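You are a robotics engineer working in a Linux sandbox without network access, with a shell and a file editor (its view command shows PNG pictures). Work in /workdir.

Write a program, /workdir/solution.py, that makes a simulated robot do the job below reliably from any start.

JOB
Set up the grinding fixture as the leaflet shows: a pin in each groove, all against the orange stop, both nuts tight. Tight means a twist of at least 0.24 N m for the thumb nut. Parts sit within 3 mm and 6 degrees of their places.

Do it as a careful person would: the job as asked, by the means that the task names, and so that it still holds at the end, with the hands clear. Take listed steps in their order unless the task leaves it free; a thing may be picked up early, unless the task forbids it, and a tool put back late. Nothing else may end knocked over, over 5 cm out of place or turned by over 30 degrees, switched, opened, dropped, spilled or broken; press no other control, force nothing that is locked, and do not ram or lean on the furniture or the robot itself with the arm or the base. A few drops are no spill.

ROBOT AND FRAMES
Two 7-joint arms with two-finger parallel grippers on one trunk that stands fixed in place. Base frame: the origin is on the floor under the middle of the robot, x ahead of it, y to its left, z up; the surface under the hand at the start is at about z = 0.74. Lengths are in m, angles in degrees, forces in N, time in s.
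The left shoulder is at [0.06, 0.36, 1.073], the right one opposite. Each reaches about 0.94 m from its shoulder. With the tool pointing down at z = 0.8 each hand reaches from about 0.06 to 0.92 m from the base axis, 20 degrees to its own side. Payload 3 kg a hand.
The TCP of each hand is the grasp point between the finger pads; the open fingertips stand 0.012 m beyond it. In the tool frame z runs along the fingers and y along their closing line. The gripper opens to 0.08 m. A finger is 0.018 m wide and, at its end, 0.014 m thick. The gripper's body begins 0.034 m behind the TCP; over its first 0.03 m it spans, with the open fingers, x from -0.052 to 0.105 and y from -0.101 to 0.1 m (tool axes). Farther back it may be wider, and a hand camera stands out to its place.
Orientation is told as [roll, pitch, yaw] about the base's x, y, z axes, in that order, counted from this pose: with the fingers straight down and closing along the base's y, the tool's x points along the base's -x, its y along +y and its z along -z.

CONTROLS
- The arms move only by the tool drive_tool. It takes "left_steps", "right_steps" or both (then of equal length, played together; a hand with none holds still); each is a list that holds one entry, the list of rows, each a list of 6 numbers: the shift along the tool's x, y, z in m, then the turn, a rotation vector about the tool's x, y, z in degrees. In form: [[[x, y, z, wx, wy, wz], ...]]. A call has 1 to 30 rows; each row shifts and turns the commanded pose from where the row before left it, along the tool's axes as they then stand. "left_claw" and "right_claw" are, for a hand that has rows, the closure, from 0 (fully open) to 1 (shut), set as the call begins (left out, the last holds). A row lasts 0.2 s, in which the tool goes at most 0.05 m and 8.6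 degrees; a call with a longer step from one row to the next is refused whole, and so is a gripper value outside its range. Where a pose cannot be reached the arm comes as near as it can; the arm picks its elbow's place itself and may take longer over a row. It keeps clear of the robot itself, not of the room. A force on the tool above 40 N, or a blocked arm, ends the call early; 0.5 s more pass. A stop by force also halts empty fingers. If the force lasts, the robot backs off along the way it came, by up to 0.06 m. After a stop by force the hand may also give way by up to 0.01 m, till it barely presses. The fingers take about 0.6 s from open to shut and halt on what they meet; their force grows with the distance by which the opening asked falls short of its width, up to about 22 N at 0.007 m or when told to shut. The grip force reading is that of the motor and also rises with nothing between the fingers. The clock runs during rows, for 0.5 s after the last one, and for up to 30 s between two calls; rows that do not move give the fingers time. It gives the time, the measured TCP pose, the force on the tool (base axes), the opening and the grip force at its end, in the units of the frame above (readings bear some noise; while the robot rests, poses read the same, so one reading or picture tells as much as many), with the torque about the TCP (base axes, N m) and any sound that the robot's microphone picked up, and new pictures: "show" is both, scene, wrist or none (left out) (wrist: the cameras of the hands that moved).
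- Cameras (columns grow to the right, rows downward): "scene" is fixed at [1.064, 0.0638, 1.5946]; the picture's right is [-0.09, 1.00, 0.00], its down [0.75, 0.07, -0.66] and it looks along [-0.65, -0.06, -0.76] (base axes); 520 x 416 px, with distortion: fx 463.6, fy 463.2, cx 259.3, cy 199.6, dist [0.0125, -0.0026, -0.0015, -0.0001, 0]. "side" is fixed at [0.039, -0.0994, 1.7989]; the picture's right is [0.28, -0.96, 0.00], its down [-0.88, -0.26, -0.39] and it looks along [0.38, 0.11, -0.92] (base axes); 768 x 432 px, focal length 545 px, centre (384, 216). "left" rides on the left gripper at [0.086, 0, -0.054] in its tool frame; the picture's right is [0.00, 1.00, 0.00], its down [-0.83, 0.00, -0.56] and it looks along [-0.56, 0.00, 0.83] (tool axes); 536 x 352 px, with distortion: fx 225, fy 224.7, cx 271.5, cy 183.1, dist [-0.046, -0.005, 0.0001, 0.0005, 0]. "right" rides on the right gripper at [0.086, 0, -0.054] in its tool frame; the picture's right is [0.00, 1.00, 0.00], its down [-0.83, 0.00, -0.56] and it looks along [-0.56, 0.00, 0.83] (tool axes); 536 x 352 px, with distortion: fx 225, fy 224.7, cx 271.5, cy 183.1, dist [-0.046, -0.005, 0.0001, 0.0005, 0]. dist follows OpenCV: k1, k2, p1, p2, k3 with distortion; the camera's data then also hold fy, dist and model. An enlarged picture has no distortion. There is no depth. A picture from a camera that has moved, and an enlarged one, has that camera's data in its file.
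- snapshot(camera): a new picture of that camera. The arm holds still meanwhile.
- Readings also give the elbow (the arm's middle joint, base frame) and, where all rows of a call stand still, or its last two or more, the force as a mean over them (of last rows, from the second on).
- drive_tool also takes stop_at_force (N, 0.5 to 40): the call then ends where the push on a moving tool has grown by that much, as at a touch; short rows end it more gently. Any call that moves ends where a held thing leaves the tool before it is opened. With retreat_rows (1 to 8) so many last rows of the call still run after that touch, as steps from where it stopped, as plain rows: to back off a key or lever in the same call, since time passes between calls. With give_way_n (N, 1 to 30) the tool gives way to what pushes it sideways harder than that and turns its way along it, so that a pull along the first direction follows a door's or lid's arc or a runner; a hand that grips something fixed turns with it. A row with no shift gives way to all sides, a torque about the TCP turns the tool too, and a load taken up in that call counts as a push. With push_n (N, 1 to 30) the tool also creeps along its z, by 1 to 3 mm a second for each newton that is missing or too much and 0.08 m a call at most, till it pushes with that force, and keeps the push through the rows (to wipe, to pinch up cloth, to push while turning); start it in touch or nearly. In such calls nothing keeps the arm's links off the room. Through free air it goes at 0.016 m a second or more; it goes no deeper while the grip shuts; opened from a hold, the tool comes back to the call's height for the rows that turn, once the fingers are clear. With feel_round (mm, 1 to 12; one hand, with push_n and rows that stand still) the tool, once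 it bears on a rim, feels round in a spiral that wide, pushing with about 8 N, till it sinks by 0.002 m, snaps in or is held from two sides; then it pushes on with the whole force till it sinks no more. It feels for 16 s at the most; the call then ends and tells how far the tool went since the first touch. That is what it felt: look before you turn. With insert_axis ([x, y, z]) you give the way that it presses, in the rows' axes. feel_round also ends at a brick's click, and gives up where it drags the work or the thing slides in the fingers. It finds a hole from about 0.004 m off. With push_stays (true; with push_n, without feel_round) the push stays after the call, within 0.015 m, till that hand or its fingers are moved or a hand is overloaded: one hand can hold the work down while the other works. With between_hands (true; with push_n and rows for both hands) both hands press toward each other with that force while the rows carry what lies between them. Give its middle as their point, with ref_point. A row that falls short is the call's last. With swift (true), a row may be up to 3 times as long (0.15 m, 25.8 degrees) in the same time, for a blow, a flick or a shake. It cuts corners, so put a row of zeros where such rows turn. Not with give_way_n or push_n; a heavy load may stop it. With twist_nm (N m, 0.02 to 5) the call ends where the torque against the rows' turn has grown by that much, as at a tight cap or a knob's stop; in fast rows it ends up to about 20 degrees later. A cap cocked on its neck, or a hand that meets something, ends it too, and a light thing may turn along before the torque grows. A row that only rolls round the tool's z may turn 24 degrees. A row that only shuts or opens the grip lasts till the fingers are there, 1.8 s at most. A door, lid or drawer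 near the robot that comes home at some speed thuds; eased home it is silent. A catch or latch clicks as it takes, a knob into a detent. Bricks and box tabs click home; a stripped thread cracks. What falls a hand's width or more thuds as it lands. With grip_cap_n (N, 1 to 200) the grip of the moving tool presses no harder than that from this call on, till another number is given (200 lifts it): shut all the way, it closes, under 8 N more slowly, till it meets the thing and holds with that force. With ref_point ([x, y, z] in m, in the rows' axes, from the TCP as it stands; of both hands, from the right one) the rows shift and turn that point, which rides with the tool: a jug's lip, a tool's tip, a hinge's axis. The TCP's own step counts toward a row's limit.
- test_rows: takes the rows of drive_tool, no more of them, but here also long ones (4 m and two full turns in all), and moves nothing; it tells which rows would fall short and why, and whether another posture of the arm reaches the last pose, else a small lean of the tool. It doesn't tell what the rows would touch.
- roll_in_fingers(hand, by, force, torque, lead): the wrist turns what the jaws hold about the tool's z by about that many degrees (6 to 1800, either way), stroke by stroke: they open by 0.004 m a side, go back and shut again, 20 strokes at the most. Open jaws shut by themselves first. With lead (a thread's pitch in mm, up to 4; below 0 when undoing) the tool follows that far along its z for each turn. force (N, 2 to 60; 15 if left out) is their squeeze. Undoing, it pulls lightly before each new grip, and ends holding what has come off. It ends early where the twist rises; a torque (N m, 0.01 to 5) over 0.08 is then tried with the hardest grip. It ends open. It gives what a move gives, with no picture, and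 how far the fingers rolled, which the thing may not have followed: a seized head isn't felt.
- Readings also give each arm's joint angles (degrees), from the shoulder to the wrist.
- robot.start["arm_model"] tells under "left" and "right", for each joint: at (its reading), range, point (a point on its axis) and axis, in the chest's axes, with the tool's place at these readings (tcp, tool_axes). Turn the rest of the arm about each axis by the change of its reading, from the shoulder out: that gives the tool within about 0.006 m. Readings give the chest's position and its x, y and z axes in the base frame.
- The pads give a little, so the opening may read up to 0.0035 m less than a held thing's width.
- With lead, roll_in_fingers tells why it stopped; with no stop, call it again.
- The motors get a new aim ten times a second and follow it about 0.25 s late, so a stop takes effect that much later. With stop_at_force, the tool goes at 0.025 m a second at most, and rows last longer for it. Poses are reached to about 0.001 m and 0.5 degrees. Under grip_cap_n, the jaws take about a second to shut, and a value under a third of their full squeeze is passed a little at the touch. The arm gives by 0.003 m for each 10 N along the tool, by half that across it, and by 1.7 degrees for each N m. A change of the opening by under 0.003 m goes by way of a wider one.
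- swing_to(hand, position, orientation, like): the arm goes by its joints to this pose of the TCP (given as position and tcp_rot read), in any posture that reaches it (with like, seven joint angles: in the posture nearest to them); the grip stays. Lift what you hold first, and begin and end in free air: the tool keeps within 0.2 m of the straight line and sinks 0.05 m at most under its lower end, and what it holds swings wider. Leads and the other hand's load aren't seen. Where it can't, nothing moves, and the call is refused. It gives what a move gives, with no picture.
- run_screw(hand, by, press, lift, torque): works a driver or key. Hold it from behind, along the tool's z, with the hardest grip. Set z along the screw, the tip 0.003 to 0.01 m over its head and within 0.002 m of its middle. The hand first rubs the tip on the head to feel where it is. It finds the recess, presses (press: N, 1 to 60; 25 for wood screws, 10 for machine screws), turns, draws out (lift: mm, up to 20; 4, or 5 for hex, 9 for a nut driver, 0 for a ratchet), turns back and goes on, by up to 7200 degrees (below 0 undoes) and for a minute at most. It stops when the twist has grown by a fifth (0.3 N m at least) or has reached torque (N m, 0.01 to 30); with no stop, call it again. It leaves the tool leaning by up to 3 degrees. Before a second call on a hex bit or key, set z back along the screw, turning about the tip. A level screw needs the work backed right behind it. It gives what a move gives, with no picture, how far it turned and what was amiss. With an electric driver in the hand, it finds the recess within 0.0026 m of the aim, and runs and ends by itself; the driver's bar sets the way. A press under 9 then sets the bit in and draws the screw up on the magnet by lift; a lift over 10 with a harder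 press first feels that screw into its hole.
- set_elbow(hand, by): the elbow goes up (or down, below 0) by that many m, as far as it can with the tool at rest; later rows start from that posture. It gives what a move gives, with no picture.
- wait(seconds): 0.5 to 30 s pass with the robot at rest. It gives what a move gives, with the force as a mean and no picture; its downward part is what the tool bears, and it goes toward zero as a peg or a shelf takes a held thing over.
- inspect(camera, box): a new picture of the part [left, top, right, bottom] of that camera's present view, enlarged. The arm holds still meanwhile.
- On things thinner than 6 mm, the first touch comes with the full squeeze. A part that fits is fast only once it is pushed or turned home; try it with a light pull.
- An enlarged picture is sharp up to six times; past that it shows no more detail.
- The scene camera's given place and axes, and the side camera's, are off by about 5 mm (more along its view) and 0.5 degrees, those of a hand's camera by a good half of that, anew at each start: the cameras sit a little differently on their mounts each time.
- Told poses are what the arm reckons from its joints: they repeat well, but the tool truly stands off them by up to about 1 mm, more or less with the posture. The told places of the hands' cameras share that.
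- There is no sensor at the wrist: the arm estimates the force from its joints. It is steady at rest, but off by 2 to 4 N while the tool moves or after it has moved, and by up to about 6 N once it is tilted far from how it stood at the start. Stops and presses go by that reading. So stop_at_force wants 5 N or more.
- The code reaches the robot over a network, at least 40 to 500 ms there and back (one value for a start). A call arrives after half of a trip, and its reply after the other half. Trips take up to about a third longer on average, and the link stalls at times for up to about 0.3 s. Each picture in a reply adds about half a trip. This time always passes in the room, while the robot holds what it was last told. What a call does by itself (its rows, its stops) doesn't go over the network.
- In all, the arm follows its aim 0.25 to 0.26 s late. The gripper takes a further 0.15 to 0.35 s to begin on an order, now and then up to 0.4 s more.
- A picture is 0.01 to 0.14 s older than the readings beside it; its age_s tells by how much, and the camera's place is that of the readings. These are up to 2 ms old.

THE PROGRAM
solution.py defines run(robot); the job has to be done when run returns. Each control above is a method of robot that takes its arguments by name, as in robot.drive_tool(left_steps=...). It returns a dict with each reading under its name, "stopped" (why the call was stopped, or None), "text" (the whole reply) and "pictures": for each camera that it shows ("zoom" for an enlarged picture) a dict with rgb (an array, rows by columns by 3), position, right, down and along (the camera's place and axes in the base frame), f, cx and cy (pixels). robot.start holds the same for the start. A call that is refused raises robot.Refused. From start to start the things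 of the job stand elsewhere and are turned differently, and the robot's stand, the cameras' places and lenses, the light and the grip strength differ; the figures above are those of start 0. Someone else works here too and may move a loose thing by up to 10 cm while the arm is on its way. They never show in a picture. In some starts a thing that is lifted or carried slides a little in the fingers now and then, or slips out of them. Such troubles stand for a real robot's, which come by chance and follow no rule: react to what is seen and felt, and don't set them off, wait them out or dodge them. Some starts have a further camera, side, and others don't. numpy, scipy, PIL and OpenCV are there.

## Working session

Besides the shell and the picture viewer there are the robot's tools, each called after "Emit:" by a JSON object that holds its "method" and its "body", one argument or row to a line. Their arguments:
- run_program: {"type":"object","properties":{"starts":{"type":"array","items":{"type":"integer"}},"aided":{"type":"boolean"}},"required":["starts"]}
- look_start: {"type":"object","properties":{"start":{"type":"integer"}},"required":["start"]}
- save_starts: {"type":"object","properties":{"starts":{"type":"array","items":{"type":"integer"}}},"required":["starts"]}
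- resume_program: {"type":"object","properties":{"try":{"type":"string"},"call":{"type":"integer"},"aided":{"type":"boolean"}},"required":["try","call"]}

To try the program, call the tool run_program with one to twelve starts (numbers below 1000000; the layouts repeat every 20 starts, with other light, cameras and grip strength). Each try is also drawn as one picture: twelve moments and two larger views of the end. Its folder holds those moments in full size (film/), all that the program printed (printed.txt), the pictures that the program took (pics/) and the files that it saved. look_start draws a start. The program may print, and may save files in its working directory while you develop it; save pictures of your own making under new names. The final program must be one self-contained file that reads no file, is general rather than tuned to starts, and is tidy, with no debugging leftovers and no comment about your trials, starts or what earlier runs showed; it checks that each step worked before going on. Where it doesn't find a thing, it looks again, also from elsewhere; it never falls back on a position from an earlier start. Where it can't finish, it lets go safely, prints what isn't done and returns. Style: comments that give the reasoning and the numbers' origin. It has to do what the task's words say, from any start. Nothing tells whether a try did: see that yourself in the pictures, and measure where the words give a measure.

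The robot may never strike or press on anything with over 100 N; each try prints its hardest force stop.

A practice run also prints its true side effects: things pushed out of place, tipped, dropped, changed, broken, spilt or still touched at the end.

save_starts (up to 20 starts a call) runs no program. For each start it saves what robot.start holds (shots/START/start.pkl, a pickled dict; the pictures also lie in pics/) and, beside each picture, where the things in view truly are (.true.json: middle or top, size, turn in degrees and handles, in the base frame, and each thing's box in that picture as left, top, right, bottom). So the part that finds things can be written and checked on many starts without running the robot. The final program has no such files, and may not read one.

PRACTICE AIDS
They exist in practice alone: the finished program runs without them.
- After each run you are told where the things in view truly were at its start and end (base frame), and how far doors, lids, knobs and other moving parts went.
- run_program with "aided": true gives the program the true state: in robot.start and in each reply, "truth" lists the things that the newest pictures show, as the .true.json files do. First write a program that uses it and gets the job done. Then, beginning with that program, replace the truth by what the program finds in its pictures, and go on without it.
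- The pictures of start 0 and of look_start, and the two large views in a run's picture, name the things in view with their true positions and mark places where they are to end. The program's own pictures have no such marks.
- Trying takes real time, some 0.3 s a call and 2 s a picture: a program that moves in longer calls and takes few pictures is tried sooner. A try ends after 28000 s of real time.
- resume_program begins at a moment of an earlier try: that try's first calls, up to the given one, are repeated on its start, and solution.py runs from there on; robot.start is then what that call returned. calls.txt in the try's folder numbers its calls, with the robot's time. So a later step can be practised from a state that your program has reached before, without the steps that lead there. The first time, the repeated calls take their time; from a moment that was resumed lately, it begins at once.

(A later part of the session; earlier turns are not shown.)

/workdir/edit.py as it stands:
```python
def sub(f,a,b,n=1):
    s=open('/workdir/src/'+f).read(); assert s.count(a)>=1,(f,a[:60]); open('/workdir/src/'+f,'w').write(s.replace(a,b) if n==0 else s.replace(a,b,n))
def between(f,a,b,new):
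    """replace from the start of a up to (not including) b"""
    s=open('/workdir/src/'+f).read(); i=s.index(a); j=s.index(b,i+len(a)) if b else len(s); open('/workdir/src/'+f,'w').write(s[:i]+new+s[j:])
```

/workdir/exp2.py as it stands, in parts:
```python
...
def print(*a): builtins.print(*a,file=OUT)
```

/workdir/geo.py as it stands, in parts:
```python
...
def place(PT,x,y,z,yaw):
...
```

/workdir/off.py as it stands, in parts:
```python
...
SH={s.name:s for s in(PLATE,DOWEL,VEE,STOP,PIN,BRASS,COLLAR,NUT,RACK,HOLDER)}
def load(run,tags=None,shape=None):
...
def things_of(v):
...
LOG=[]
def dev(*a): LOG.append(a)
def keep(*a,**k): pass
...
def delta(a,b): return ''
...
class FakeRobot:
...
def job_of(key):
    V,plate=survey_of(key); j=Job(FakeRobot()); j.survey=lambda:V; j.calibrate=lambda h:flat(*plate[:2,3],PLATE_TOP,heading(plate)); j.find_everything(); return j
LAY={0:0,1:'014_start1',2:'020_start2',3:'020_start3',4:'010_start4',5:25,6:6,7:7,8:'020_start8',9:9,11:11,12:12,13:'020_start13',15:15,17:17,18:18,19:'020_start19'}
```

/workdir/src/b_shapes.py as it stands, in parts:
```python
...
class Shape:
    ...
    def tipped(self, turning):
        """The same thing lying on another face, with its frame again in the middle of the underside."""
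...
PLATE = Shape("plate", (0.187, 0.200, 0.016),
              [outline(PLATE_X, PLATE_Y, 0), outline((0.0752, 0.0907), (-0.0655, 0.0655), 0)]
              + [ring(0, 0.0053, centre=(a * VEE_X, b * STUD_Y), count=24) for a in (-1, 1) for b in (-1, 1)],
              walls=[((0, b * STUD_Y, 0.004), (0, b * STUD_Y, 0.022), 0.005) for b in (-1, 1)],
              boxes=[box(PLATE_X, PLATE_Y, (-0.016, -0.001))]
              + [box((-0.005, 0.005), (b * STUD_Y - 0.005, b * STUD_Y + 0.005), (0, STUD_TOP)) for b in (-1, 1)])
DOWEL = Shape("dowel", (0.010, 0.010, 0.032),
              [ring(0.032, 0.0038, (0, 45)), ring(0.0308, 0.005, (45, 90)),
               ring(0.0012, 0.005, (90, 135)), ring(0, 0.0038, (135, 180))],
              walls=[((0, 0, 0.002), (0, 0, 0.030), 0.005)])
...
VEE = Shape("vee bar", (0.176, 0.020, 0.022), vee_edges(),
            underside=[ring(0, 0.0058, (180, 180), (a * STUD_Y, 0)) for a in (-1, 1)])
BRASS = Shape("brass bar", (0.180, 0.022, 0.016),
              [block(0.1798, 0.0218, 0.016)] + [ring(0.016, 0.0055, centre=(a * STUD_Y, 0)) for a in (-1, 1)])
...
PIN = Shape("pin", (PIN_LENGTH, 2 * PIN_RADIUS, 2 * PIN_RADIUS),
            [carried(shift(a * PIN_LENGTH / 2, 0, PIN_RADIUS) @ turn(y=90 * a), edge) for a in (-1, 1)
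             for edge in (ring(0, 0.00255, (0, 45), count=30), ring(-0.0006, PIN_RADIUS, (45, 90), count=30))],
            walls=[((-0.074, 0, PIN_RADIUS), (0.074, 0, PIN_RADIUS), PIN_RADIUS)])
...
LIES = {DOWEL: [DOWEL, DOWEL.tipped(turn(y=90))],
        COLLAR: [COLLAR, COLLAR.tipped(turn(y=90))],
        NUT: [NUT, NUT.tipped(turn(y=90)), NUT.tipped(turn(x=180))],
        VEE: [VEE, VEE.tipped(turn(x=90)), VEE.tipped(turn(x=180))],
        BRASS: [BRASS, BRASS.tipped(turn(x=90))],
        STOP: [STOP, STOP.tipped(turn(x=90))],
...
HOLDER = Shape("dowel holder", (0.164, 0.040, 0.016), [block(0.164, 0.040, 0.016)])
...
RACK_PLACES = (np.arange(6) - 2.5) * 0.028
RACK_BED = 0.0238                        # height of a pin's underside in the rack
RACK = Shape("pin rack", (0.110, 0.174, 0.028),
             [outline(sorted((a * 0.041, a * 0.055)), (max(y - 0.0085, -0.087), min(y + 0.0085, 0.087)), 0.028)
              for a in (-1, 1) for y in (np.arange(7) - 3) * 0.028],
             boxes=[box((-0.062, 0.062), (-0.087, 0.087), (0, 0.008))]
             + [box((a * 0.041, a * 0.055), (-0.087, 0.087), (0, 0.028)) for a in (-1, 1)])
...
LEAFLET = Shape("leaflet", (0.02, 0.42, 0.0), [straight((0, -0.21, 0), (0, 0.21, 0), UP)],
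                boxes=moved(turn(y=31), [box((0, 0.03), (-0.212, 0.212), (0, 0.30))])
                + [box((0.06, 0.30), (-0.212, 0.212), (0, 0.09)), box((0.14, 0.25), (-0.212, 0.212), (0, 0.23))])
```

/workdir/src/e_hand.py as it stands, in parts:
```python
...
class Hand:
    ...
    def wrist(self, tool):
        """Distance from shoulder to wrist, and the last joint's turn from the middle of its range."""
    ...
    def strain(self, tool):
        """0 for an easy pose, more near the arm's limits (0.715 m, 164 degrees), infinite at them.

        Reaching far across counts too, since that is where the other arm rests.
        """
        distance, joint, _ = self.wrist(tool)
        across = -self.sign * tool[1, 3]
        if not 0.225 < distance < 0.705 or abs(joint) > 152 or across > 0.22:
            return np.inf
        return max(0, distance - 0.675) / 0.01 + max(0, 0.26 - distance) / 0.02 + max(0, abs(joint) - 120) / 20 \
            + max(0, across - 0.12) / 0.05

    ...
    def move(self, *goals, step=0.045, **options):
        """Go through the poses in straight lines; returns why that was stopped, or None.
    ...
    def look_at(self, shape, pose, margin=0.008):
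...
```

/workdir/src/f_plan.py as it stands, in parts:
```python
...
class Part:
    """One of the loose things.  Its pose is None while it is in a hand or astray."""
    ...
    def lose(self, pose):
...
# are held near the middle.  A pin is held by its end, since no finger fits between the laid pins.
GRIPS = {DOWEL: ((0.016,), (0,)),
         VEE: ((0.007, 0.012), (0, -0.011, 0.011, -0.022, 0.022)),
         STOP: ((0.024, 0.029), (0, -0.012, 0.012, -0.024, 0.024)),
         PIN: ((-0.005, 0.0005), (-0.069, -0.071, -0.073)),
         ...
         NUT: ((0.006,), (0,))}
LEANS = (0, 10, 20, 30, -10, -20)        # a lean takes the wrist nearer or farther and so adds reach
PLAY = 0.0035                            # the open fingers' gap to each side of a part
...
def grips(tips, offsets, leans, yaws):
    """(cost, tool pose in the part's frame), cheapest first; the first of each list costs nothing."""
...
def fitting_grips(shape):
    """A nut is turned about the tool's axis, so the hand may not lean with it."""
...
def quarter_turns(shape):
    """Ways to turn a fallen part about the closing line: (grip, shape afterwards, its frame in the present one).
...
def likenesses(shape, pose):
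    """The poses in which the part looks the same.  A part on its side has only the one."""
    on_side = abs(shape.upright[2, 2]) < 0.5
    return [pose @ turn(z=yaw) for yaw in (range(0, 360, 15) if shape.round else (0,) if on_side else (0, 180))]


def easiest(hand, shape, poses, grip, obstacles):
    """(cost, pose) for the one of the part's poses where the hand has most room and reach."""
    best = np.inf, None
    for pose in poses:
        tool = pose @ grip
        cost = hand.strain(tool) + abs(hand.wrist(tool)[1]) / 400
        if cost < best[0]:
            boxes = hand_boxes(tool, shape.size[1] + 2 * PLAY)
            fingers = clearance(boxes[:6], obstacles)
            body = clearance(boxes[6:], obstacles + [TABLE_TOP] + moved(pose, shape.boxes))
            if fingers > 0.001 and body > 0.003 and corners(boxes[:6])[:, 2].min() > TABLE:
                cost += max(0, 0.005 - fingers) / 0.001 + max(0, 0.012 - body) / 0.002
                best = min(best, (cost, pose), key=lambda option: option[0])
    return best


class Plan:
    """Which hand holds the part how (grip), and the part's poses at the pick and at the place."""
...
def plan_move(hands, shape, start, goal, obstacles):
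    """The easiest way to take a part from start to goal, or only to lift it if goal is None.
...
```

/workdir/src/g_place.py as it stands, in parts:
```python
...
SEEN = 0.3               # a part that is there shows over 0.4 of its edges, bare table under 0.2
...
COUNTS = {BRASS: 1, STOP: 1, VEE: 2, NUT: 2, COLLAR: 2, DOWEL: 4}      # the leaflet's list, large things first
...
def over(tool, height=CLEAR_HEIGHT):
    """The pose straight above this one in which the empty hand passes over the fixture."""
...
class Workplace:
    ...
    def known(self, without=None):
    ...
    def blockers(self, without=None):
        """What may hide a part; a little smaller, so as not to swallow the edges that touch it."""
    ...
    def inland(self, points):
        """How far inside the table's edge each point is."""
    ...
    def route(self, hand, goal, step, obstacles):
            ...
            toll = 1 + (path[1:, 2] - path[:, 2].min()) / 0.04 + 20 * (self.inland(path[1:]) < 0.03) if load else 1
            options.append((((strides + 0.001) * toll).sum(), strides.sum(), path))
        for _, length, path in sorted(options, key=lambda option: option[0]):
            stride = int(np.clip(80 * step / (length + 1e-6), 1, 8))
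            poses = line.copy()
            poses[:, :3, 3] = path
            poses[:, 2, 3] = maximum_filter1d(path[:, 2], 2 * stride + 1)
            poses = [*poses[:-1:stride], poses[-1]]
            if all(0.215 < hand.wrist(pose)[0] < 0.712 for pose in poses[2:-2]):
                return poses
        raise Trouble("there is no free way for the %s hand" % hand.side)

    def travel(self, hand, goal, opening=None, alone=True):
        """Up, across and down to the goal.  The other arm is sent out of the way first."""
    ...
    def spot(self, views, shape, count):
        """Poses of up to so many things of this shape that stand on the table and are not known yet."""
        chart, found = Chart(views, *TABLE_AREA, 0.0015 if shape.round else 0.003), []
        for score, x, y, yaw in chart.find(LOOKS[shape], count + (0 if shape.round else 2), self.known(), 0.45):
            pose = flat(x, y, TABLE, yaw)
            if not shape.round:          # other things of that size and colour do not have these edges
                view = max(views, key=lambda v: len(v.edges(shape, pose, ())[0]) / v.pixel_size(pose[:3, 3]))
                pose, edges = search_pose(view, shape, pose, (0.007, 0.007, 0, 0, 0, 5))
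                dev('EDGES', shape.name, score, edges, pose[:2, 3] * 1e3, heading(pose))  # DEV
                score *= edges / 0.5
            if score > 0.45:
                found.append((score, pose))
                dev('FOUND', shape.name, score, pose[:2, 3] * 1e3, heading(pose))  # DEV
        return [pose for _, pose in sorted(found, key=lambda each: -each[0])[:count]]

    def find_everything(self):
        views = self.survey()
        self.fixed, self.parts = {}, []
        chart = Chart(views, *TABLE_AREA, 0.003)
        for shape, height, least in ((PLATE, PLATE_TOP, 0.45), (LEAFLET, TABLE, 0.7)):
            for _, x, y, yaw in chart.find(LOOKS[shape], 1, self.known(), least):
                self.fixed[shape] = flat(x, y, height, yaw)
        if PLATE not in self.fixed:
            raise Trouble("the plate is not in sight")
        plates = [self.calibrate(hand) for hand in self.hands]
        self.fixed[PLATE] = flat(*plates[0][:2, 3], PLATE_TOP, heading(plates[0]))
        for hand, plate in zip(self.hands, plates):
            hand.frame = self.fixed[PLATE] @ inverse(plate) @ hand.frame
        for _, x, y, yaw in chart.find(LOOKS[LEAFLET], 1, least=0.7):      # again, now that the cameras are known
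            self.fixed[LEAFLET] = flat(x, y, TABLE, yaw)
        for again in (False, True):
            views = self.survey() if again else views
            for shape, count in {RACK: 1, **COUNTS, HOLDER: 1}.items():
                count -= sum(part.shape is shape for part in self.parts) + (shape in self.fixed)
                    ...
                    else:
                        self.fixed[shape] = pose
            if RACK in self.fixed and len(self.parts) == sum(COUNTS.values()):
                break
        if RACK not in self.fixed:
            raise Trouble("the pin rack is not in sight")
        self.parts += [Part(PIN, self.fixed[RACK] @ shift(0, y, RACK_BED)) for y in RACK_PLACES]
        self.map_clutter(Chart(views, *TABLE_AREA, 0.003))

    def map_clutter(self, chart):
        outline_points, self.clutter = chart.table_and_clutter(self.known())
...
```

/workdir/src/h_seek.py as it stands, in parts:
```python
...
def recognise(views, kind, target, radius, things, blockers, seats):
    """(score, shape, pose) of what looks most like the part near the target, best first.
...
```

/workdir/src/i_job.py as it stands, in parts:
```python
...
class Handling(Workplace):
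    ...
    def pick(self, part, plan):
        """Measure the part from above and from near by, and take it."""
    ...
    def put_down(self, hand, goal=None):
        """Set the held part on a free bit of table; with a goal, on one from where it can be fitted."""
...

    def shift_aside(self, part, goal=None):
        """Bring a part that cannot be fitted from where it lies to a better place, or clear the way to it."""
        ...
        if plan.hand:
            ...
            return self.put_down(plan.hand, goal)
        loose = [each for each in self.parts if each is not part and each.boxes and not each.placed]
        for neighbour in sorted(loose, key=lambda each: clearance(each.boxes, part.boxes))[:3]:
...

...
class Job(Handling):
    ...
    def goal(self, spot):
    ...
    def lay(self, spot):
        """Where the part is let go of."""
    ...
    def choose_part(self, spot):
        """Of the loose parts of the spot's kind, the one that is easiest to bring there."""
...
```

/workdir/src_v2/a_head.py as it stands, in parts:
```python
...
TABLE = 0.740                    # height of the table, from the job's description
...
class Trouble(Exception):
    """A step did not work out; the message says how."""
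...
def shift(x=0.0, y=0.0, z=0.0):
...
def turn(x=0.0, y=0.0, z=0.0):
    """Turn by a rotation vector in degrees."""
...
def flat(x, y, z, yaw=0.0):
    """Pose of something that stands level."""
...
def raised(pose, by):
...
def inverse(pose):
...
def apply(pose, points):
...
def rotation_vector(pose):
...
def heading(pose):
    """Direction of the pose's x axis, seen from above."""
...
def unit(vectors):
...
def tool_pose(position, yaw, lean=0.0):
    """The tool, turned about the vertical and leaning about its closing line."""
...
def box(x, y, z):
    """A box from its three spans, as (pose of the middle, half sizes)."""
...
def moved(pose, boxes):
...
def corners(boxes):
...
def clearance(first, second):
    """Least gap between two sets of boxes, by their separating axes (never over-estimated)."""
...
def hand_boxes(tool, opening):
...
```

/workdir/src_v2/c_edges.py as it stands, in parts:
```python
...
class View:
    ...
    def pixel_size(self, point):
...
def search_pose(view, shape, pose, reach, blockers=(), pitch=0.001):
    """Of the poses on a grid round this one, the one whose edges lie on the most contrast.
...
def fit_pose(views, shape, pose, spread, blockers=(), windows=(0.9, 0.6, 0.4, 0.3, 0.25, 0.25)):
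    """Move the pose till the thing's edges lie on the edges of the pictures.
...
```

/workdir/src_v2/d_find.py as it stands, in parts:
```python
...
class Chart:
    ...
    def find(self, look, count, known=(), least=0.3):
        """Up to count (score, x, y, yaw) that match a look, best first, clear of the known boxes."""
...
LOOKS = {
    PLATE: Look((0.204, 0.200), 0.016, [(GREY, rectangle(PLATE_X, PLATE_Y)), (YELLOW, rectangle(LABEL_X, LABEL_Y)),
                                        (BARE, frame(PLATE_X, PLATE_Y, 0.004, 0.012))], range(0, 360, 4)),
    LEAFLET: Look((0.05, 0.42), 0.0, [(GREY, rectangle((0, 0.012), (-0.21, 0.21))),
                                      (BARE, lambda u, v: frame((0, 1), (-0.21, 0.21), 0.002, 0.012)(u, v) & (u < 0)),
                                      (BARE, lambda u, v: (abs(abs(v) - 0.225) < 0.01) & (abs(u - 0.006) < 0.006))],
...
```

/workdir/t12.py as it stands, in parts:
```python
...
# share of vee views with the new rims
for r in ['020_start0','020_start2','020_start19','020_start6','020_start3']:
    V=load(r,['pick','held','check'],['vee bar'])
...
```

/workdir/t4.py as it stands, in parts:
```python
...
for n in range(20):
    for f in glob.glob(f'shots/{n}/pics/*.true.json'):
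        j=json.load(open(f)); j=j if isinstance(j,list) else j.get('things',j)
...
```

View /workdir/view/a.png

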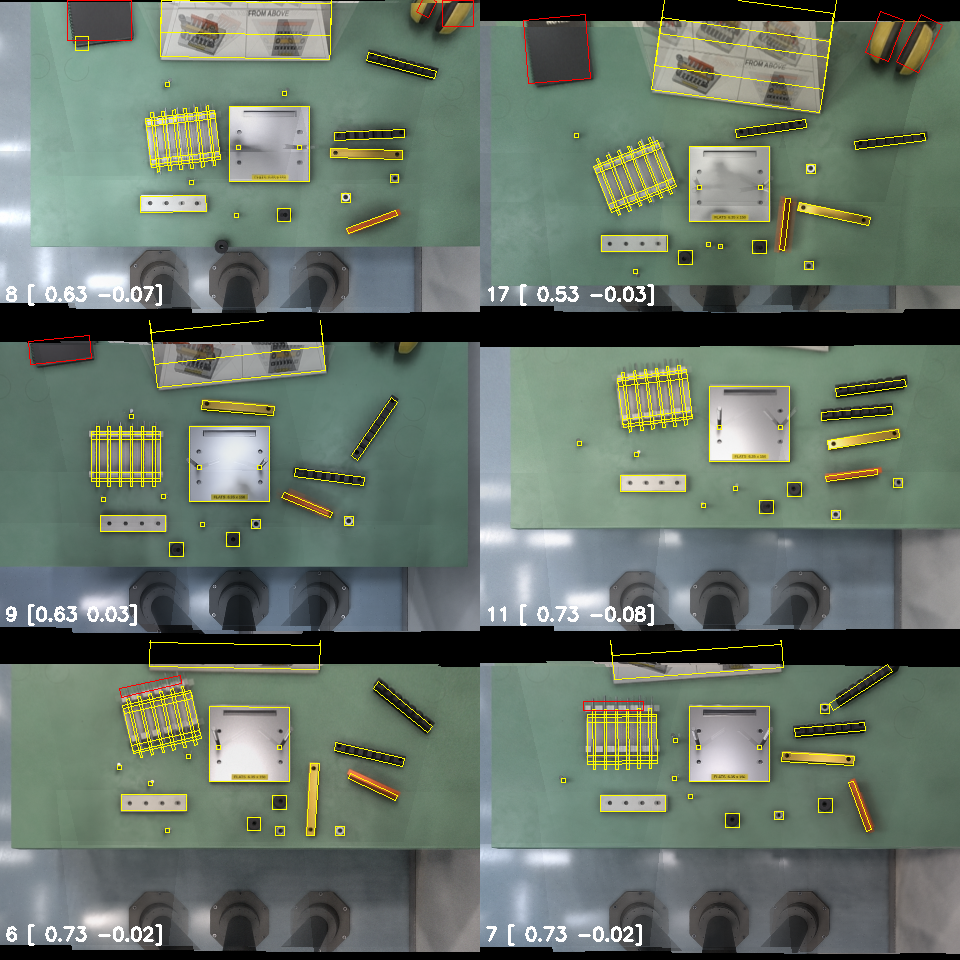

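```bash
cd /workdir && python3 - <<'E'
from edit import *
between('g_place.py','        for score, x, y, yaw in chart.find(LOOKS[shape], count +','    def find_everything','''        for colour, x, y, yaw in chart.find(LOOKS[shape], count + 3, self.known(), 0.3):
            pose, edges = flat(x, y, TABLE, yaw), []
            near = sorted(views, key=lambda v: -len(v.edges(shape, pose, ())[0]) / v.pixel_size(pose[:3, 3]))[:2]
            if not shape.round:
                pose, _ = search_pose(near[0], shape, pose, (0.018, 0.018, 0, 0, 0, 5), pitch=0.002)
            for view in reversed(near):  # other things of that size and colour do not have these edges
                pose, score = search_pose(view, shape, pose, (0.002, 0.002, 0, 0, 0, 0 if shape.round else 1))
                edges.append(score)
            dev('EDGES', shape.name, colour, edges, pose[:2, 3] * 1e3, heading(pose))  # DEV
            found.append((colour * max(edges), pose))
        return [pose for score, pose in sorted(found, key=lambda each: -each[0])[:count] if score > 0.2]

''')
sub('b_shapes.py','box((0, 0.03), (-0.212, 0.212), (0, 0.30))','box((-0.003, 0.03), (-0.214, 0.214), (0, 0.30))')
sub('f_plan.py','def easiest(hand, shape, poses, grip, obstacles):','def easiest(hand, shape, poses, grip, obstacles, opening=None):')
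sub('f_plan.py','boxes = hand_boxes(tool, shape.size[1] + 2 * PLAY)','boxes = hand_boxes(tool, shape.size[1] + 2 * PLAY if opening is None else opening)')
s=open('src/f_plan.py').read()
s+='''

def plan_nudge(hands, shape, pose, obstacles, on_table):
    """A push with the side of the fingers that brings a hemmed-in part to where it can be taken.

    Returns the plan, whose place is the part's pose afterwards, and the opening: across a long part the
    fingers stand apart, so that it does not turn.  More lean than 10 degrees might topple the part.
    """
    best = Plan(), 0
    for yaw in range(0, 360, 30 if shape.round else 90):
        depth, width = shape.size[:2] if yaw % 180 == 0 or shape.round else shape.size[1::-1]
        opening, way = 0.05 if width > 0.1 else 0, (pose @ turn(z=yaw))[:3, 0]
        for distance in np.arange(0.02, 0.13, 0.02):
            end = shift(*distance * way) @ pose
            if clearance(moved(end, shape.boxes), obstacles) < -0.0015 or not on_table(end):
                break
            taking = distance / 0.03 + plan_move(hands, shape, end, None, obstacles).cost
            for hand, aside, lean, side in itertools.product(hands, (0, -0.013, 0.013), (0, 10), (0, 180)):
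                if taking >= best[0].cost:
                    break
                overhang = min(shape.size[2] - 0.012, 0.02) * np.tan(np.radians(lean))
                grip = turn(z=yaw) @ tool_pose((-depth / 2 - 0.012 - abs(overhang), aside, 0.015), side, lean)
                cost = taking + lean / 10 + abs(aside) / 0.005 + max(
                    easiest(hand, shape, [shift(*part * distance * way) @ pose], grip, obstacles, opening)[0]
                    for part in (0, 0.5, 1))
                if cost < best[0].cost:
                    best = Plan(cost, hand, grip, pose, end), opening
    return best
'''
open('src/f_plan.py','w').write(s)
between('i_job.py','    def shift_aside','        loose = [each','''    def nudge(self, part, plan, opening):
        """Push the part over the table; the fingers start 3 mm from it."""
        hand = plan.hand
        self.travel(hand, over(plan.pick @ plan.grip), opening)
        view = hand.look_at(part.shape, part.pose, 0.012)
        pose, _ = search_pose(view, part.shape, part.pose, (0.005, 0.005, 0, 0, 0, 3), self.blockers(part))
        pose, share = fit_pose([view], part.shape, pose, (0.002, 0.002, 0, 0, 0, 2), self.blockers(part))
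        keep('nudge', [view], part.shape.kind, pose @ part.shape.upright, share=share)  # DEV
        dev('NUDGE', part.shape.name, hand.side, plan.cost, share, delta(part.pose, pose), delta(plan.pick, plan.place))  # DEV
        way = plan.place[:3, 3] - plan.pick[:3, 3]
        if share < SEEN or hand.move(raised(pose @ plan.grip, 0.03)) \\
                or hand.move(pose @ plan.grip, step=0.005, stop_at_force=8) \\
                or hand.move(shift(*way + 0.003 * unit(way)) @ pose @ plan.grip, step=0.005, stop_at_force=12):
            part.lose(part.pose)
            raise Trouble("the %s could not be pushed clear" % part.shape.name)
        part.pose = shift(*way) @ pose
        hand.move(shift(*-0.003 * unit(way)) @ hand.pose, over(hand.pose))

    def shift_aside(self, part, goal=None):
        """Bring a part that cannot be fitted from where it lies to a better place, or clear the way to it."""
        obstacles = self.obstacles(part)
        plan = plan_move(self.hands, part.shape, part.pose, None, obstacles)
        if plan.cost > 8 and part.pose[2, 3] < TABLE + 0.001:
            push, opening = plan_nudge(self.hands, part.shape, part.pose, obstacles,
                                       lambda pose: self.inland(corners(moved(pose, part.shape.boxes))).min() > 0.01)
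            if push.cost < plan.cost + 8:
                return self.nudge(part, push, opening)
        if plan.hand:
            self.pick(part, plan)
            return self.put_down(plan.hand, goal)
''')
E
cat > t15.py <<'E'
from off import *
for n,key in LAY.items():
    LOG.clear(); j=job_of(key); out=[]
    for S,c in {RACK:1,**COUNTS,HOLDER:1}.items():
        E=sorted([(a[2]*max(a[3]),a[2],max(a[3])) for a in LOG if a[0]=='EDGES' and a[1]==S.name],reverse=True)
        f=lambda e:'%02d*%02d'%(e[1]*100,e[2]*100)
        out.append(S.name[:2]+' '+f(E[c-1])+('/'+f(E[c]) if len(E)>c else ''))
    print(n,len(j.parts),' '.join(out),flush=True)
    pickle.dump((j.fixed[PLATE],{S.name:p for S,p in j.fixed.items()},[(p.shape.name,p.pose) for p in j.parts],j.clutter,j.table,j.walls),open(f'data/lay{n}.pkl','wb'))
E
cat >> off.py <<'E'
def lay_job(n):
    _,fixed,parts,clutter,table,walls=pickle.load(open(f'/workdir/data/lay{n}.pkl','rb')); j=Job(FakeRobot())
    j.fixed={SH.get(k,LEAFLET):p for k,p in fixed.items()}; j.parts=[Part(SH[k],p) for k,p in parts]; j.clutter,j.table,j.walls=clutter,table,walls; return j
E
python3 t15.py
```

```text
0 18 pi 78*81/62*21 br 94*81/42*34 st 73*76/37*38 ve 91*64/41*37 th 92*77/51*27 co 99*82/53*36 do 93*49/70*42 do 94*85/59*39
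1 18 pi 77*81/45*30 br 67*77/31*46 st 74*74/34*41 ve 84*67/53*26 th 91*76/52*28 co 99*80/53*37 do 94*51/73*39 do 94*84/59*37
2 18 pi 74*74/41*25 br 79*79/41*32 st 92*71/41*52 ve 87*66/40*32 th 89*74/52*29 co 99*79/53*37 do 95*49/74*35 do 94*77/58*36
3 18 pi 63*78/63*22 br 88*78/40*33 st 90*75/38*51 ve 91*64/52*30 th 93*79/51*34 co 99*82/53*34 do 97*55/72*42 do 95*85/60*46
4 18 pi 76*84/43*33 br 93*75/42*35 st 76*78/39*57 ve 86*72/51*30 th 95*79/48*34 co 99*76/53*39 do 95*66/74*41 do 94*87/59*47
5 18 pi 76*84/42*25 br 93*73/41*32 st 85*74/37*42 ve 81*71/53*26 th 95*77/51*30 co 99*81/54*36 do 93*50/73*42 do 94*78/56*42
6 18 pi 63*78/36*29 br 88*73/40*37 st 63*66/33*36 ve 84*61/41*27 th 92*79/31*20 co 99*66/53*38 do 93*42/71*56 do 91*70/40*28
7 18 pi 64*80/41*27 br 96*82/42*36 st 79*77/32*38 ve 68*75/36*38 th 96*77 co 99*79/53*33 do 95*57/72*42 do 93*78/40*43
8 18 pi 75*82/36*44 br 91*76/41*31 st 94*72/42*43 ve 87*67/53*27 th 48*81/52*28 co 99*77/53*37 do 95*53/72*38 do 94*81/60*36
9 18 pi 72*83/40*31 br 88*76/40*37 st 80*72/38*59 ve 78*70/45*48 th 96*81/47*34 co 99*81/54*40 do 97*55/79*34 do 91*79/57*41
11 18 pi 64*76/42*27 br 88*79/43*38 st 86*75/39*54 ve 85*72/41*34 th 93*77/30*19 co 99*79/53*35 do 92*55/67*39 do 95*71/40*44
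12 18 pi 70*80/49*20 br 81*75/40*34 st 81*67/38*47 ve 79*66/40*37 th 82*71/41*31 co 99*73/53*36 do 89*47/73*40 do 95*78/60*41
13 18 pi 62*82/41*46 br 94*75/41*36 st 88*76/37*40 ve 86*71/53*28 th 93*81/49*31 co 99*80/52*36 do 96*59/76*46 do 95*86/60*40
15 18 pi 79*84/50*22 br 97*83/43*39 st 77*76/47*74 ve 88*69/52*27 th 94*78/50*34 co 99*82/52*39 do 97*70/76*34 do 95*88/60*45
17 18 pi 77*75/63*17 br 90*78/43*36 st 67*77/38*51 ve 87*58/54*24 th 90*73/54*29 co 99*74/55*31 do 93*40/79*31 do 94*79/60*33
18 18 pi 70*75/34*28 br 93*77/39*38 st 79*76/40*51 ve 87*69/39*36 th 95*71 co 99*85/52*32 do 95*60/72*26 do 94*76/40*29
19 18 pi 79*82/53*27 br 72*73/34*35 st 75*74/34*46 ve 80*73/48*34 th 65*82/51*35 co 98*80/55*39 do 97*50/76*45 do 94*87/60*54
```

```bash
cd /workdir && python3 - <<'E'
import json,glob
zs=set()
for n in range(20):
    for f in glob.glob(f'shots/{n}/pics/*.true.json'):
        d=json.load(open(f)); L=d if isinstance(d,list) else d.get('things',d)
        for t in L:
            if 'dowel' in str(t.get('name')): zs.add((t['name'],round((t.get('middle') or t.get('top'))[2],3)))
print(zs)
from edit import *
sub('g_place.py','''            found.append((colour * max(edges), pose))
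        return [pose for score, pose in sorted(found, key=lambda each: -each[0])[:count] if score > 0.2]
''','''            found.append((colour ** 2 * max(edges), pose))
        poses = []
        for score, pose in sorted(found, key=lambda each: -each[0]):
            if score > 0.15 and all(clearance(moved(pose, shape.boxes), moved(each, shape.boxes)) > -0.003 for each in poses):
                poses.append(pose)
        return poses[:count]
''')
sub('g_place.py','{RACK: 1, **COUNTS, HOLDER: 1}','{RACK: 1, HOLDER: 1, **COUNTS}')
E
sed -i 's/(a\[2\]\*max(a\[3\])/(a[2]**2*max(a[3])/; s/{RACK:1,\*\*COUNTS,HOLDER:1}/{HOLDER:1,DOWEL:4}/' t15.py && python3 t15.py | tr '\n' ';' && cat > t16.py <<'E'
from off import *
import time
for n in LAY:
    j=lay_job(n); out=[]
    for spot in j.spots:
        spot.part=p=j.choose_part(spot); ob=j.obstacles(p)
        plan=plan_move(j.hands,spot.kind,p.pose,j.lay(spot),ob)
        if plan.cost>5:
            s='%s %.0f'%(spot.kind.name,plan.cost)
            if not plan.hand:
                m=plan_move(j.hands,spot.kind,p.pose,None,ob).cost; s+='/move %.0f'%m
                if m>8:
                    t=time.time(); q,o=plan_nudge(j.hands,p.shape,p.pose,ob,lambda pose:True); s+='/nudge %.0f %s %.0fs'%(q.cost,q.hand and (q.place-q.pick)[:2,3],time.time()-t)
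                else: s+='/place %.0f'%plan_move(j.hands,spot.kind,j.lay(spot),j.lay(spot),ob).cost
            out.append(s)
        p.pose=j.goal(spot); p.placed=True
    if out: print(n,out,flush=True)
E
echo; python3 t16.py
```

```text
0 18 do 94*85/59*39 do 93*49/70*42;1 18 do 94*84/59*37 do 94*51/73*39;2 18 do 94*77/58*36 do 95*49/74*35;3 18 do 95*85/60*46 do 97*55/72*42;4 18 do 94*87/59*47 do 95*66/74*41;5 18 do 94*78/56*42 do 93*50/73*42;6 18 do 91*70/40*28 do 93*42/71*56;7 18 do 93*78/40*43 do 95*57/72*42;8 18 do 94*81/60*36 do 92*55/72*38;9 18 do 91*79/57*41 do 97*55/79*34;11 18 do 95*71/40*44 do 92*55/67*39;12 18 do 95*78/60*41 do 89*47/73*40;13 18 do 95*86/60*40 do 96*59/76*46;15 18 do 95*88/60*45 do 97*70/76*34;17 18 do 94*79/60*33 do 93*40/79*31;18 18 do 94*76/40*29 do 95*61/72*26;19 18 do 94*87/60*54 do 97*50/76*45;
6 ['dowel 7', 'dowel 8', 'stop inf/move 0/place inf']
7 ['dowel 6', 'dowel 8', 'vee bar 12', 'stop inf/move 0/place inf']
9 ['brass bar inf/move 12/nudge inf None 1s']
11 ['dowel inf/move 0/place inf', 'stop 6', 'pin 7', 'pin inf/move 2/place 0']
13 ['vee bar inf/move inf/nudge inf None 2s']
17 ['vee bar inf/move 13/nudge 7 [-0.02 -0.  ] 2s']Traceback (most recent call last):
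  File "<stdin>", line 7, in <module>
TypeError: 'NoneType' object is not subscriptable
```

```bash
cd /workdir && grep -n "colour \*\|HOLDER: 1" src/g_place.py; python3 - <<'E'
import json,glob
d=json.load(open(glob.glob('shots/0/pics/*scene.true.json')[0])); L=d if isinstance(d,list) else d.get('things',d)
print(str([t for t in L if 'dowel' in str(t)][0])[:300])
E
```

```text
156:            found.append((colour * max(edges), pose))
176:            for shape, count in {RACK: 1, **COUNTS, HOLDER: 1}.items():
{'name': 'steel dowel', 'centre': [0.313, 0.123, 0.756], 'size': [0.01, 0.01, 0.032], 'yaw': 120.0, 'tilt': 0, 'foot_top_z': [0.74, 0.772], 'box': [309, 189, 315, 200]}
```

```bash
cd /workdir && python3 - <<'E'
import json,glob
zs=set()
for n in range(20):
    for f in glob.glob(f'shots/{n}/pics/*.true.json'):
        d=json.load(open(f)); L=d if isinstance(d,list) else d.get('things',d)
        for t in L:
            if 'dowel' in str(t.get('name')): zs.add((t['name'],round(t['centre'][2],3)))
print(zs)
from edit import *
sub('g_place.py','''            found.append((colour * max(edges), pose))
        return [pose for score, pose in sorted(found, key=lambda each: -each[0])[:count] if score > 0.2]
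''','''            found.append((colour ** 2 * max(edges), pose))
        poses = []
        for score, pose in sorted(found, key=lambda each: -each[0]):
            if score > 0.15 and all(clearance(moved(pose, shape.boxes), moved(each, shape.boxes)) > -0.003 for each in poses):
                poses.append(pose)
        return poses[:count]
''')
sub('g_place.py','{RACK: 1, **COUNTS, HOLDER: 1}','{RACK: 1, HOLDER: 1, **COUNTS}')
E
python3 t15.py | sed 's/ 18 do / /' | tr '\n' ';'
```

```text
{('steel dowel', 0.756)}
0 94*85/59*39 do 93*49/69*42;1 94*84/59*37 do 94*51/73*42;2 94*77/58*36 do 95*49/74*35;3 95*85/60*46 do 97*55/71*32;4 94*87/59*47 do 95*66/74*41;5 94*78/53*50 do 93*50/69*36;6 91*70/57*53 do 93*42/69*44;7 93*78/52*50 do 95*57/72*42;8 94*81/52*53 do 92*55/72*38;9 91*79/58*51 do 97*55/79*34;11 95*71/50*56 do 92*55/73*28;12 95*78/60*41 do 89*47/72*26;13 95*86/60*40 do 96*59/76*46;15 95*88/60*45 do 97*70/76*34;17 94*79/60*33 do 93*40/79*31;18 94*76/51*60 do 95*61/72*26;19 94*87/60*54 do 97*50/76*45;
```

```bash
cd /workdir && cat > t17.py <<'E'
from off import *
# why is the stop / far dowel out of reach in far layouts?
for n,idx in((6,6),(7,6),(11,1),(11,0)):
    j=lay_job(n); spot=j.spots[idx]; goal=j.goal(spot); res=[]
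    for s in j.spots[:idx]:
        s.part=j.choose_part(s); s.part.pose=j.goal(s); s.part.placed=True
    ob=j.obstacles()
    for h in j.hands:
        for c,g in fitting_grips(spot.kind):
            for p in likenesses(spot.kind,goal):
                t=p@g; b=hand_boxes(t,spot.kind.size[1]+.007); d,jt,_=h.wrist(t)
                res.append((round(d,3),h.side[0],round(jt),round(np.degrees(np.arcsin(-g[0,2]))),np.round(g[:3,3]*1e3),round(clearance(b[:6],ob)*1e3),round(clearance(b[6:],ob+moved(p,spot.kind.boxes))*1e3)))
    print(n,spot.kind.name,goal[:2,3],'leaflet',j.fixed.get(LEAFLET,np.eye(4))[:2,3]); [print('  ',r) for r in sorted(res,key=lambda r:r[0])[:3]]
for n,S in((13,VEE),(9,BRASS)):
    j=lay_job(n); L=j.fixed[LEAFLET]
    for p in j.parts:
        if p.shape is S: print(n,S.name,apply(inverse(L),corners(p.boxes))[::2,:2].ravel()*1e3,'plate gap',clearance(p.boxes,moved(j.fixed[PLATE],PLATE.boxes)))
E
python3 t17.py
```

```text
6 stop [ 0.81 -0.02] leaflet [0.93 0.01]
   (np.float64(0.702), 'r', -151, 30, array([24.,  0., 44.]), 9, 1)
   (np.float64(0.703), 'r', -151, 30, array([24.,  0., 39.]), 4, -2)
   (np.float64(0.706), 'r', -151, 30, array([12.,  0., 44.]), 9, 11)
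7 stop [ 0.81 -0.02] leaflet [0.91 0.05]
   (np.float64(0.703), 'r', -151, 30, array([24.,  0., 44.]), 9, 1)
   (np.float64(0.704), 'r', -151, 30, array([24.,  0., 39.]), 4, -2)
   (np.float64(0.707), 'r', -151, 30, array([12.,  0., 39.]), 4, 9)
11 dowel [0.77 0.  ] leaflet [0. 0.]
   (np.float64(0.636), 'l', -139, 30, array([ 0.,  0., 31.]), 0, -24)
   (np.float64(0.637), 'r', 138, 30, array([ 0.,  0., 31.]), 0, -24)
   (np.float64(0.637), 'l', -121, 30, array([ 0.,  0., 31.]), 4, -20)
11 dowel [ 0.77 -0.15] leaflet [0. 0.]
   (np.float64(0.582), 'r', 133, 30, array([ 0.,  0., 31.]), 4, -20)
   (np.float64(0.584), 'r', 116, 30, array([ 0.,  0., 31.]), 5, -18)
   (np.float64(0.584), 'r', 151, 30, array([ 0.,  0., 31.]), 0, -24)
13 vee bar [ -22.05 -202.07  -42.04 -202.51  -25.91  -26.12  -45.9   -26.55] plate gap 0.05
13 vee bar [  93.33 -252.93   91.76 -272.87  -82.12 -239.08  -83.69 -259.02] plate gap 0.05
9 brass bar [-76.7  -74.33 -98.32 -70.22 -43.12 102.51 -64.73 106.62] plate gap 0.02942353618310177
```

```bash
cd /workdir && python3 - <<'E'
from edit import *
sub('b_shapes.py','box((-0.003, 0.03), (-0.214, 0.214), (0, 0.30))','box((0, 0.03), (-0.212, 0.212), (0, 0.30))')
sub('f_plan.py','GRIPS = {DOWEL: ((0.016,), (0,)),','GRIPS = {DOWEL: ((0.016, 0.021), (0,)),')
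sub('f_plan.py','STOP: ((0.024, 0.029), (0, -0.012, 0.012, -0.024, 0.024)),','STOP: ((0.024, 0.029), (0, -0.012, 0.012, -0.024, 0.024, -0.036, 0.036)),')
sub('f_plan.py','LEANS = (0, 10, 20, 30, -10, -20)        # a lean takes','LEANS = (0, 10, 20, 30, -10, -20, -30, -38)      # a lean takes')
sub('e_hand.py','if not 0.225 < distance < 0.705 or','if not 0.225 < distance < 0.708 or')
between('f_plan.py','            for hand, aside, lean, side in','    return best\n','''            for cost, grip in pushes if taking < best[0].cost else ():
                for hand in hands:
                    total = taking + cost + max(
                        easiest(hand, shape, [shift(*part * distance * way) @ pose], grip, obstacles, opening)[0]
                        for part in (0, 0.5, 1))
                    if total < best[0].cost:
                        best = Plan(total, hand, grip, pose, end), opening
''')
sub('f_plan.py','''        depth, width = shape.size[:2] if yaw % 180 == 0 or shape.round else shape.size[1::-1]
        opening, way = 0.05 if width > 0.1 else 0, (pose @ turn(z=yaw))[:3, 0]
''','''        opening = 0.05 if yaw % 180 and shape.size[0] > 0.1 else 0
        way, pushes = (pose @ turn(z=yaw))[:3, 0], list(pushing_grips(shape, yaw, opening))
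''')
sub('f_plan.py','''def plan_nudge(''','''def pushing_grips(shape, yaw, opening):
    """(cost, tool pose in the part's frame) with the fingers 2 mm behind the part, for a push toward yaw.

    A push that is high or leans by more than 10 degrees might topple the part.
    """
    for tip, aside, lean, side in itertools.product((0.002, min(shape.size) / 3), (0,) if opening else (0, -0.013, 0.013),
                                                    (0, 10), range(0, 360, 180 if opening else 90)):
        grip = turn(z=yaw) @ tool_pose((-shape.size[int(yaw % 180 > 0)] / 2, aside, tip + 0.013), side, lean)
        if side % 180 == 0 or aside == 0:
            while clearance(hand_boxes(grip, opening)[:6], shape.boxes) < 0.002:
                grip = shift(*turn(z=yaw)[:3, 0] * -0.0005) @ grip
            yield tip / 0.004 + abs(aside) / 0.005 + lean / 10, grip


def plan_nudge(''')
sub('f_plan.py','''    fingers stand apart, so that it does not turn.  More lean than 10 degrees might topple the part.''','''    fingers stand apart, so that it does not turn.''')
sub('i_job.py','the fingers start 3 mm from it','the fingers start 2 mm from it'); sub('i_job.py','way + 0.003 * unit(way)','way + 0.002 * unit(way)')
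sub('g_place.py','''                    else:
                        self.fixed[shape] = pose
            if RACK in self.fixed and len(self.parts) == sum(COUNTS.values()):
                break
        if RACK not in self.fixed:
            raise Trouble("the pin rack is not in sight")
        self.parts += [Part(PIN, self.fixed[RACK] @ shift(0, y, RACK_BED)) for y in RACK_PLACES]
''','''                    else:
                        self.fixed[shape] = pose
                    if shape is RACK:
                        self.parts += [Part(PIN, pose @ shift(0, y, RACK_BED)) for y in RACK_PLACES]
            if len(self.parts) == sum(COUNTS.values()) + len(RACK_PLACES):
                break
        if RACK not in self.fixed:
            raise Trouble("the pin rack is not in sight")
''')
E
python3 t15.py | sed 's/ 18 do [0-9*/]* do / /' | tr '\n' ';'; echo; time python3 t16.py
```

```text
0 93*49/69*31;1 94*51/69*26;2 95*49/73*26;3 97*55/71*32;4 95*66/70*33;5 93*50/72*26;6 93*42/69*44;7 95*57/72*31;8 92*55/73*28;9 97*55/66*29;11 92*55/73*28;12 89*47/76*20;13 96*59/73*33;15 97*70/68*35;17 93*40/72*31;18 95*61/72*26;19 97*50/73*32;
6 ['dowel 7', 'dowel 8', 'stop 11']
7 ['dowel 6', 'dowel 8', 'vee bar 12', 'stop 11']
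9 ['brass bar 13']
11 ['dowel inf/move 0/place inf', 'stop 6', 'pin 7', 'pin 14']
13 ['vee bar inf/move inf/nudge 7 [-0.   -0.12] 2s']
17 ['vee bar inf/move 11/nudge 6 [-0.02 -0.  ] 2s']
real	0m50.596s
user	0m50.750s
sys	0m0.033s
```

```bash
cd /workdir && cat > t17.py <<'E'
from off import *
j=lay_job(11); spot=j.spots[1]; goal=j.goal(spot); res=[]; ob=j.obstacles(); print(goal[:3,3])
for h in j.hands:
    for c,g in grips((0.016,0.021,0.024),(0,),(0,5,10,15,20,30,-5,-10,-15,-20,-30),(0,)):
        for yaw in range(0,360,5):
            p=goal@turn(z=yaw); t=p@g; d,jt,_=h.wrist(t)
            if d>0.712 or abs(jt)>152: continue
            b=hand_boxes(t,.017); f,bd=clearance(b[:6],ob),clearance(b[6:],ob)
            if f>0.001 and bd>0.001: res.append((round(float(d),3),h.side[0],round(jt),yaw,round(np.degrees(np.arcsin(-g[0,2]))),round(g[2,3]*1e3),round(f*1e3),round(bd*1e3)))
for r in sorted(res,key=lambda r:r[0]-r[-1]*.002)[:12]: print(r)
print(len(res)); print([r for r in sorted(res) if r[5]<30][:5])
E
python3 t17.py
```

```text
[0.77 0.   0.74]
(0.701, 'r', -140, 285, 30, 39, 1, 3)
(0.701, 'r', 40, 105, -30, 39, 1, 3)
(0.701, 'l', 139, 75, 30, 39, 1, 3)
(0.702, 'r', -140, 285, 30, 31, 1, 3)
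(0.702, 'r', -140, 285, 30, 36, 1, 3)
(0.702, 'r', 40, 105, -30, 31, 1, 3)
(0.702, 'r', 40, 105, -30, 36, 1, 3)
(0.702, 'l', 139, 75, 30, 31, 1, 3)
(0.702, 'l', 139, 75, 30, 36, 1, 3)
(0.709, 'r', -135, 290, 30, 39, 4, 5)
(0.709, 'r', 45, 110, -30, 39, 4, 5)
(0.709, 'l', 134, 70, 30, 39, 4, 5)
20
[]
```

```bash
cd /workdir && python3 - <<'E'
from edit import *
sub('e_hand.py','if not 0.225 < distance < 0.708 or','if not 0.225 < distance < 0.716 or')
sub('e_hand.py',"(0.715 m, 164 degrees)","(0.719 m, 164 degrees)")
sub('e_hand.py','''        return max(0, distance - 0.675) / 0.01 + max(0, 0.26 - distance) / 0.02 + max(0, abs(joint) - 120) / 20 \\
            + max(0, across - 0.12) / 0.05''','''        return max(0, distance - 0.675) / 0.01 + max(0, distance - 0.705) / 0.001 + max(0, 0.26 - distance) / 0.02 \\
            + max(0, abs(joint) - 120) / 20 + max(0, across - 0.12) / 0.05''')
sub('g_place.py','hand.wrist(pose)[0] < 0.712','hand.wrist(pose)[0] < 0.718')
E
cat > t18.py <<'E'
from off import *
import time
j=lay_job(11); spot=j.spots[1]; p=j.choose_part(spot); q=plan_move(j.hands,DOWEL,p.pose,j.lay(spot),j.obstacles(p)); print('11 dowel',q.cost,q.hand.side,q.grip[:3,3],q.hand.wrist(q.place@q.grip))
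def lean(g): return round(float(np.degrees(np.arccos(-g[2,2]))))
for kind,L in LIES.items():
    for shape in L[1:]:
        s=shape; out=[]
        for k in range(4):
            if s is kind: break
            if s.size[2]>.1 and abs(s.upright[1,2])>.5: s=kind.tipped(turn(z=90)@turn(*rotation_vector(s.upright)))
            Q=[(g,a,f) for g,a,f in quarter_turns(s) if clearance(hand_boxes(g,s.size[1]+.007)[6:],s.boxes+[box((-1,1),(-1,1),(-.1,-.001))])>.003 and corners(hand_boxes(g,.02)[:6])[:,2].min()>0]
            if not Q: out.append('NONE'); break
            g,a,f=Q[0]; out.append('%s n%d lean %d>%d at %s'%(s.size*1e3,len(Q),lean(g),lean(inverse(f)@g),np.round(g[:3,3]*1e3))); s=a
        print(kind.name,LIES[kind].index(shape),out)
for r in ['020_start6','020_start8']:
    V=load(r,['seek'])[:3]; d=V[0].d; things=things_of(V[0]); bl=[(m,h-.001) for S,p in things for m,h in moved(p,S.boxes)]
    t=time.time(); F=recognise(V,VEE,d['target'],.115,things,bl,[]); print(r,round(time.time()-t),[(round(float(s),2),LIES[VEE].index(k),np.round(p[:3,3]*1e3)) for s,k,p in F[:4]])
E
python3 t18.py
```

```text
Traceback (most recent call last):
  File "/workdir/t18.py", line 3, in <module>
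    j=lay_job(11); spot=j.spots[1]; p=j.choose_part(spot); q=plan_move(j.hands,DOWEL,p.pose,j.lay(spot),j.obstacles(p)); print('11 dowel',q.cost,q.hand.side,q.grip[:3,3],q.hand.wrist(q.place@q.grip))
                                                                                                                                                 ^^^^^^^^^^^
AttributeError: 'NoneType' object has no attribute 'side'
```

```bash
cd /workdir && cat > t17.py <<'E'
from off import *
j=lay_job(11); spot=j.spots[1]; goal=j.goal(spot); ob=j.obstacles(); print(goal[:3,3]*1e3)
for h in j.hands:
    for tip in (.016,.021):
      for c,g in grips((tip,),(0,),(0,5,-5),(0,)):
        R=[]
        for yaw in range(0,360,5):
            t=goal@turn(z=yaw)@g; d,jt,_=h.wrist(t); b=hand_boxes(t,.017); f,bd=clearance(b[:6],ob),clearance(b[6:],ob)
            if f>0.001 and bd>0.001 and d<.72: R.append((round(float(d),3),yaw,round(jt),round(f*1e3),round(bd*1e3)))
        print(h.side[0],tip,round(np.degrees(np.arcsin(-g[0,2]))),sorted(R,key=lambda r:r[0]-r[-1]*.001)[:4])
print(FakeRobot.start['arm_model']['left'])
E
python3 t17.py | cut -c1-1200
```

```text
[768.54   0.53 744.  ]
r 0.016 0 [(0.713, 40, -32, 5, 1), (0.713, 320, -112, 5, 1)]
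r 0.016 5 [(0.719, 315, -116, 5, 2)]
r 0.016 -5 [(0.719, 135, 64, 5, 2)]
r 0.021 0 [(0.713, 40, -32, 10, 1), (0.713, 320, -112, 10, 1)]
r 0.021 5 [(0.718, 315, -116, 10, 2), (0.719, 320, -111, 10, 2)]
r 0.021 -5 [(0.718, 135, 64, 10, 2)]
l 0.016 0 [(0.713, 40, 112, 5, 1), (0.713, 320, 32, 5, 1)]
l 0.016 5 [(0.718, 45, 116, 5, 2), (0.72, 40, 111, 5, 2)]
l 0.016 -5 [(0.718, 225, -64, 5, 2)]
l 0.021 0 [(0.712, 40, 112, 10, 1), (0.712, 320, 32, 10, 1)]
l 0.021 5 [(0.718, 45, 116, 10, 2), (0.719, 40, 111, 10, 2)]
l 0.021 -5 [(0.718, 225, -64, 10, 2)]
{'at': [3.78, -27.29, 3.41, 147.63, 1.68, 59.73, 5.84], 'range': [[-164.0, 164.0], [-99.0, 99.0], [-164.0, 164.0], [6.0, 174.0], [-164.0, 164.0], [-33.0, 179.0], [-209.0, 119.0]], 'point': [[0.06, 0.36, 0.0], [0.06, 0.36, 0.0], [-0.0846, 0.3696, 0.2808], [-0.0119, 0.3598, 0.3186], [0.3589, 0.3189, 0.1956], [0.3589, 0.3189, 0.1956], [0.4462, 0.31, 0.0884]], 'axis': [[0.0, 0.0, -1.0], [0.066, 0.9978, 0.0], [0.4575, -0.0303, -0.8887], [0.1187, 0.9926, 0.0273], [-0.8582, 0.0887, 0.5056], [0.104, 0.9946, 0.002], [0.0015, -0.0022, 1.0]], 'slides': [False, False, False, False, False, False, False], 'tcp': [0.4461, 0.3102, -0.0116], 'tool_axes': [[-1.0, 0.0022, 0.0015], [0.0022, 1.0, 0.0022], [-0.0015, 0.0022, -1.0]]}
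```

```bash
cd /workdir && python3 - <<'E'
from edit import *
sub('f_plan.py','(range(0, 360, 15) if shape.round else (0,) if on_side','(range(0, 360, 5) if shape.round else (0,) if on_side')
sub('f_plan.py','LEANS = (0, 10, 20, 30, -10, -20, -30, -38)      # a lean takes the wrist nearer or farther and so adds reach','LEANS = (0, 10, 20, 30, 38, -10, -20, -30, -38)  # a lean takes the wrist nearer and so adds reach')
sub('f_plan.py','''    best = np.inf, None
    for pose in poses:
        tool = pose @ grip
        cost = hand.strain(tool) + abs(hand.wrist(tool)[1]) / 400
        if cost < best[0]:
            boxes = hand_boxes(tool, ''','''    best = np.inf, None
    strains = [hand.strain(pose @ grip) + abs(hand.wrist(pose @ grip)[1]) / 400 for pose in poses]
    for cost, pose in sorted(zip(strains, poses), key=lambda option: option[0]):
        if cost < best[0]:
            boxes = hand_boxes(pose @ grip, ''')
E
time python3 t18.py
```

```text
11 dowel 11.374086966106614 left [0.   0.   0.03] (np.float64(0.7033721224855825), np.float64(137.60173140020572), np.float64(-17.679977024910222))
dowel 1 ['[32. 10. 10.] n12 lean 28>62 at [-16.   0.  16.]']
collar 1 ['[16. 22. 22.] n10 lean 28>52 at [-8.  0. 22.]']
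thumb nut 1 ['[20. 34. 34.] n14 lean 28>52 at [ 7.  0. 16.]']
thumb nut 2 ['[34. 34. 20.] n10 lean 28>52 at [ 0.  0. 20.]', '[20. 34. 34.] n14 lean 28>52 at [-7.  0. 16.]']
vee bar 1 ['[176.  22.  20.] n74 lean 10>80 at [ 0.  0. 18.]', '[ 22.  20. 176.] n37 lean 70>20 at [ 7.  0. 89.]']
vee bar 2 ['[176.  20.  22.] n74 lean 10>80 at [ 0.  0. 19.]', '[ 22.  20. 176.] n37 lean 70>20 at [-7.  0. 89.]']
brass bar 1 ['[180.  16.  22.] n74 lean 10>80 at [ 0.  0. 19.]', '[ 16.  22. 180.] n68 lean 80>10 at [-8.  0. 89.]']
stop 1 ['[130.  42.  14.] n68 lean 10>80 at [ 0.  0. 17.]', '[ 42.  14. 130.] n64 lean 70>20 at [ 0.  0. 66.]']
020_start6 6 [(0.6, 0, array([ 691., -420.,  739.])), (0.6, 2, array([ 691., -420.,  739.])), (0.41, 0, array([ 693., -409.,  740.])), (0.43, 0, array([ 688., -430.,  741.]))]
020_start8 7 [(0.47, 2, array([ 665., -235.,  745.])), (0.41, 0, array([ 665., -234.,  746.])), (0.44, 1, array([ 665., -236.,  744.])), (0.38, 2, array([ 662., -234.,  749.]))]
real	0m17.425s
user	0m16.987s
sys	0m0.624s
```

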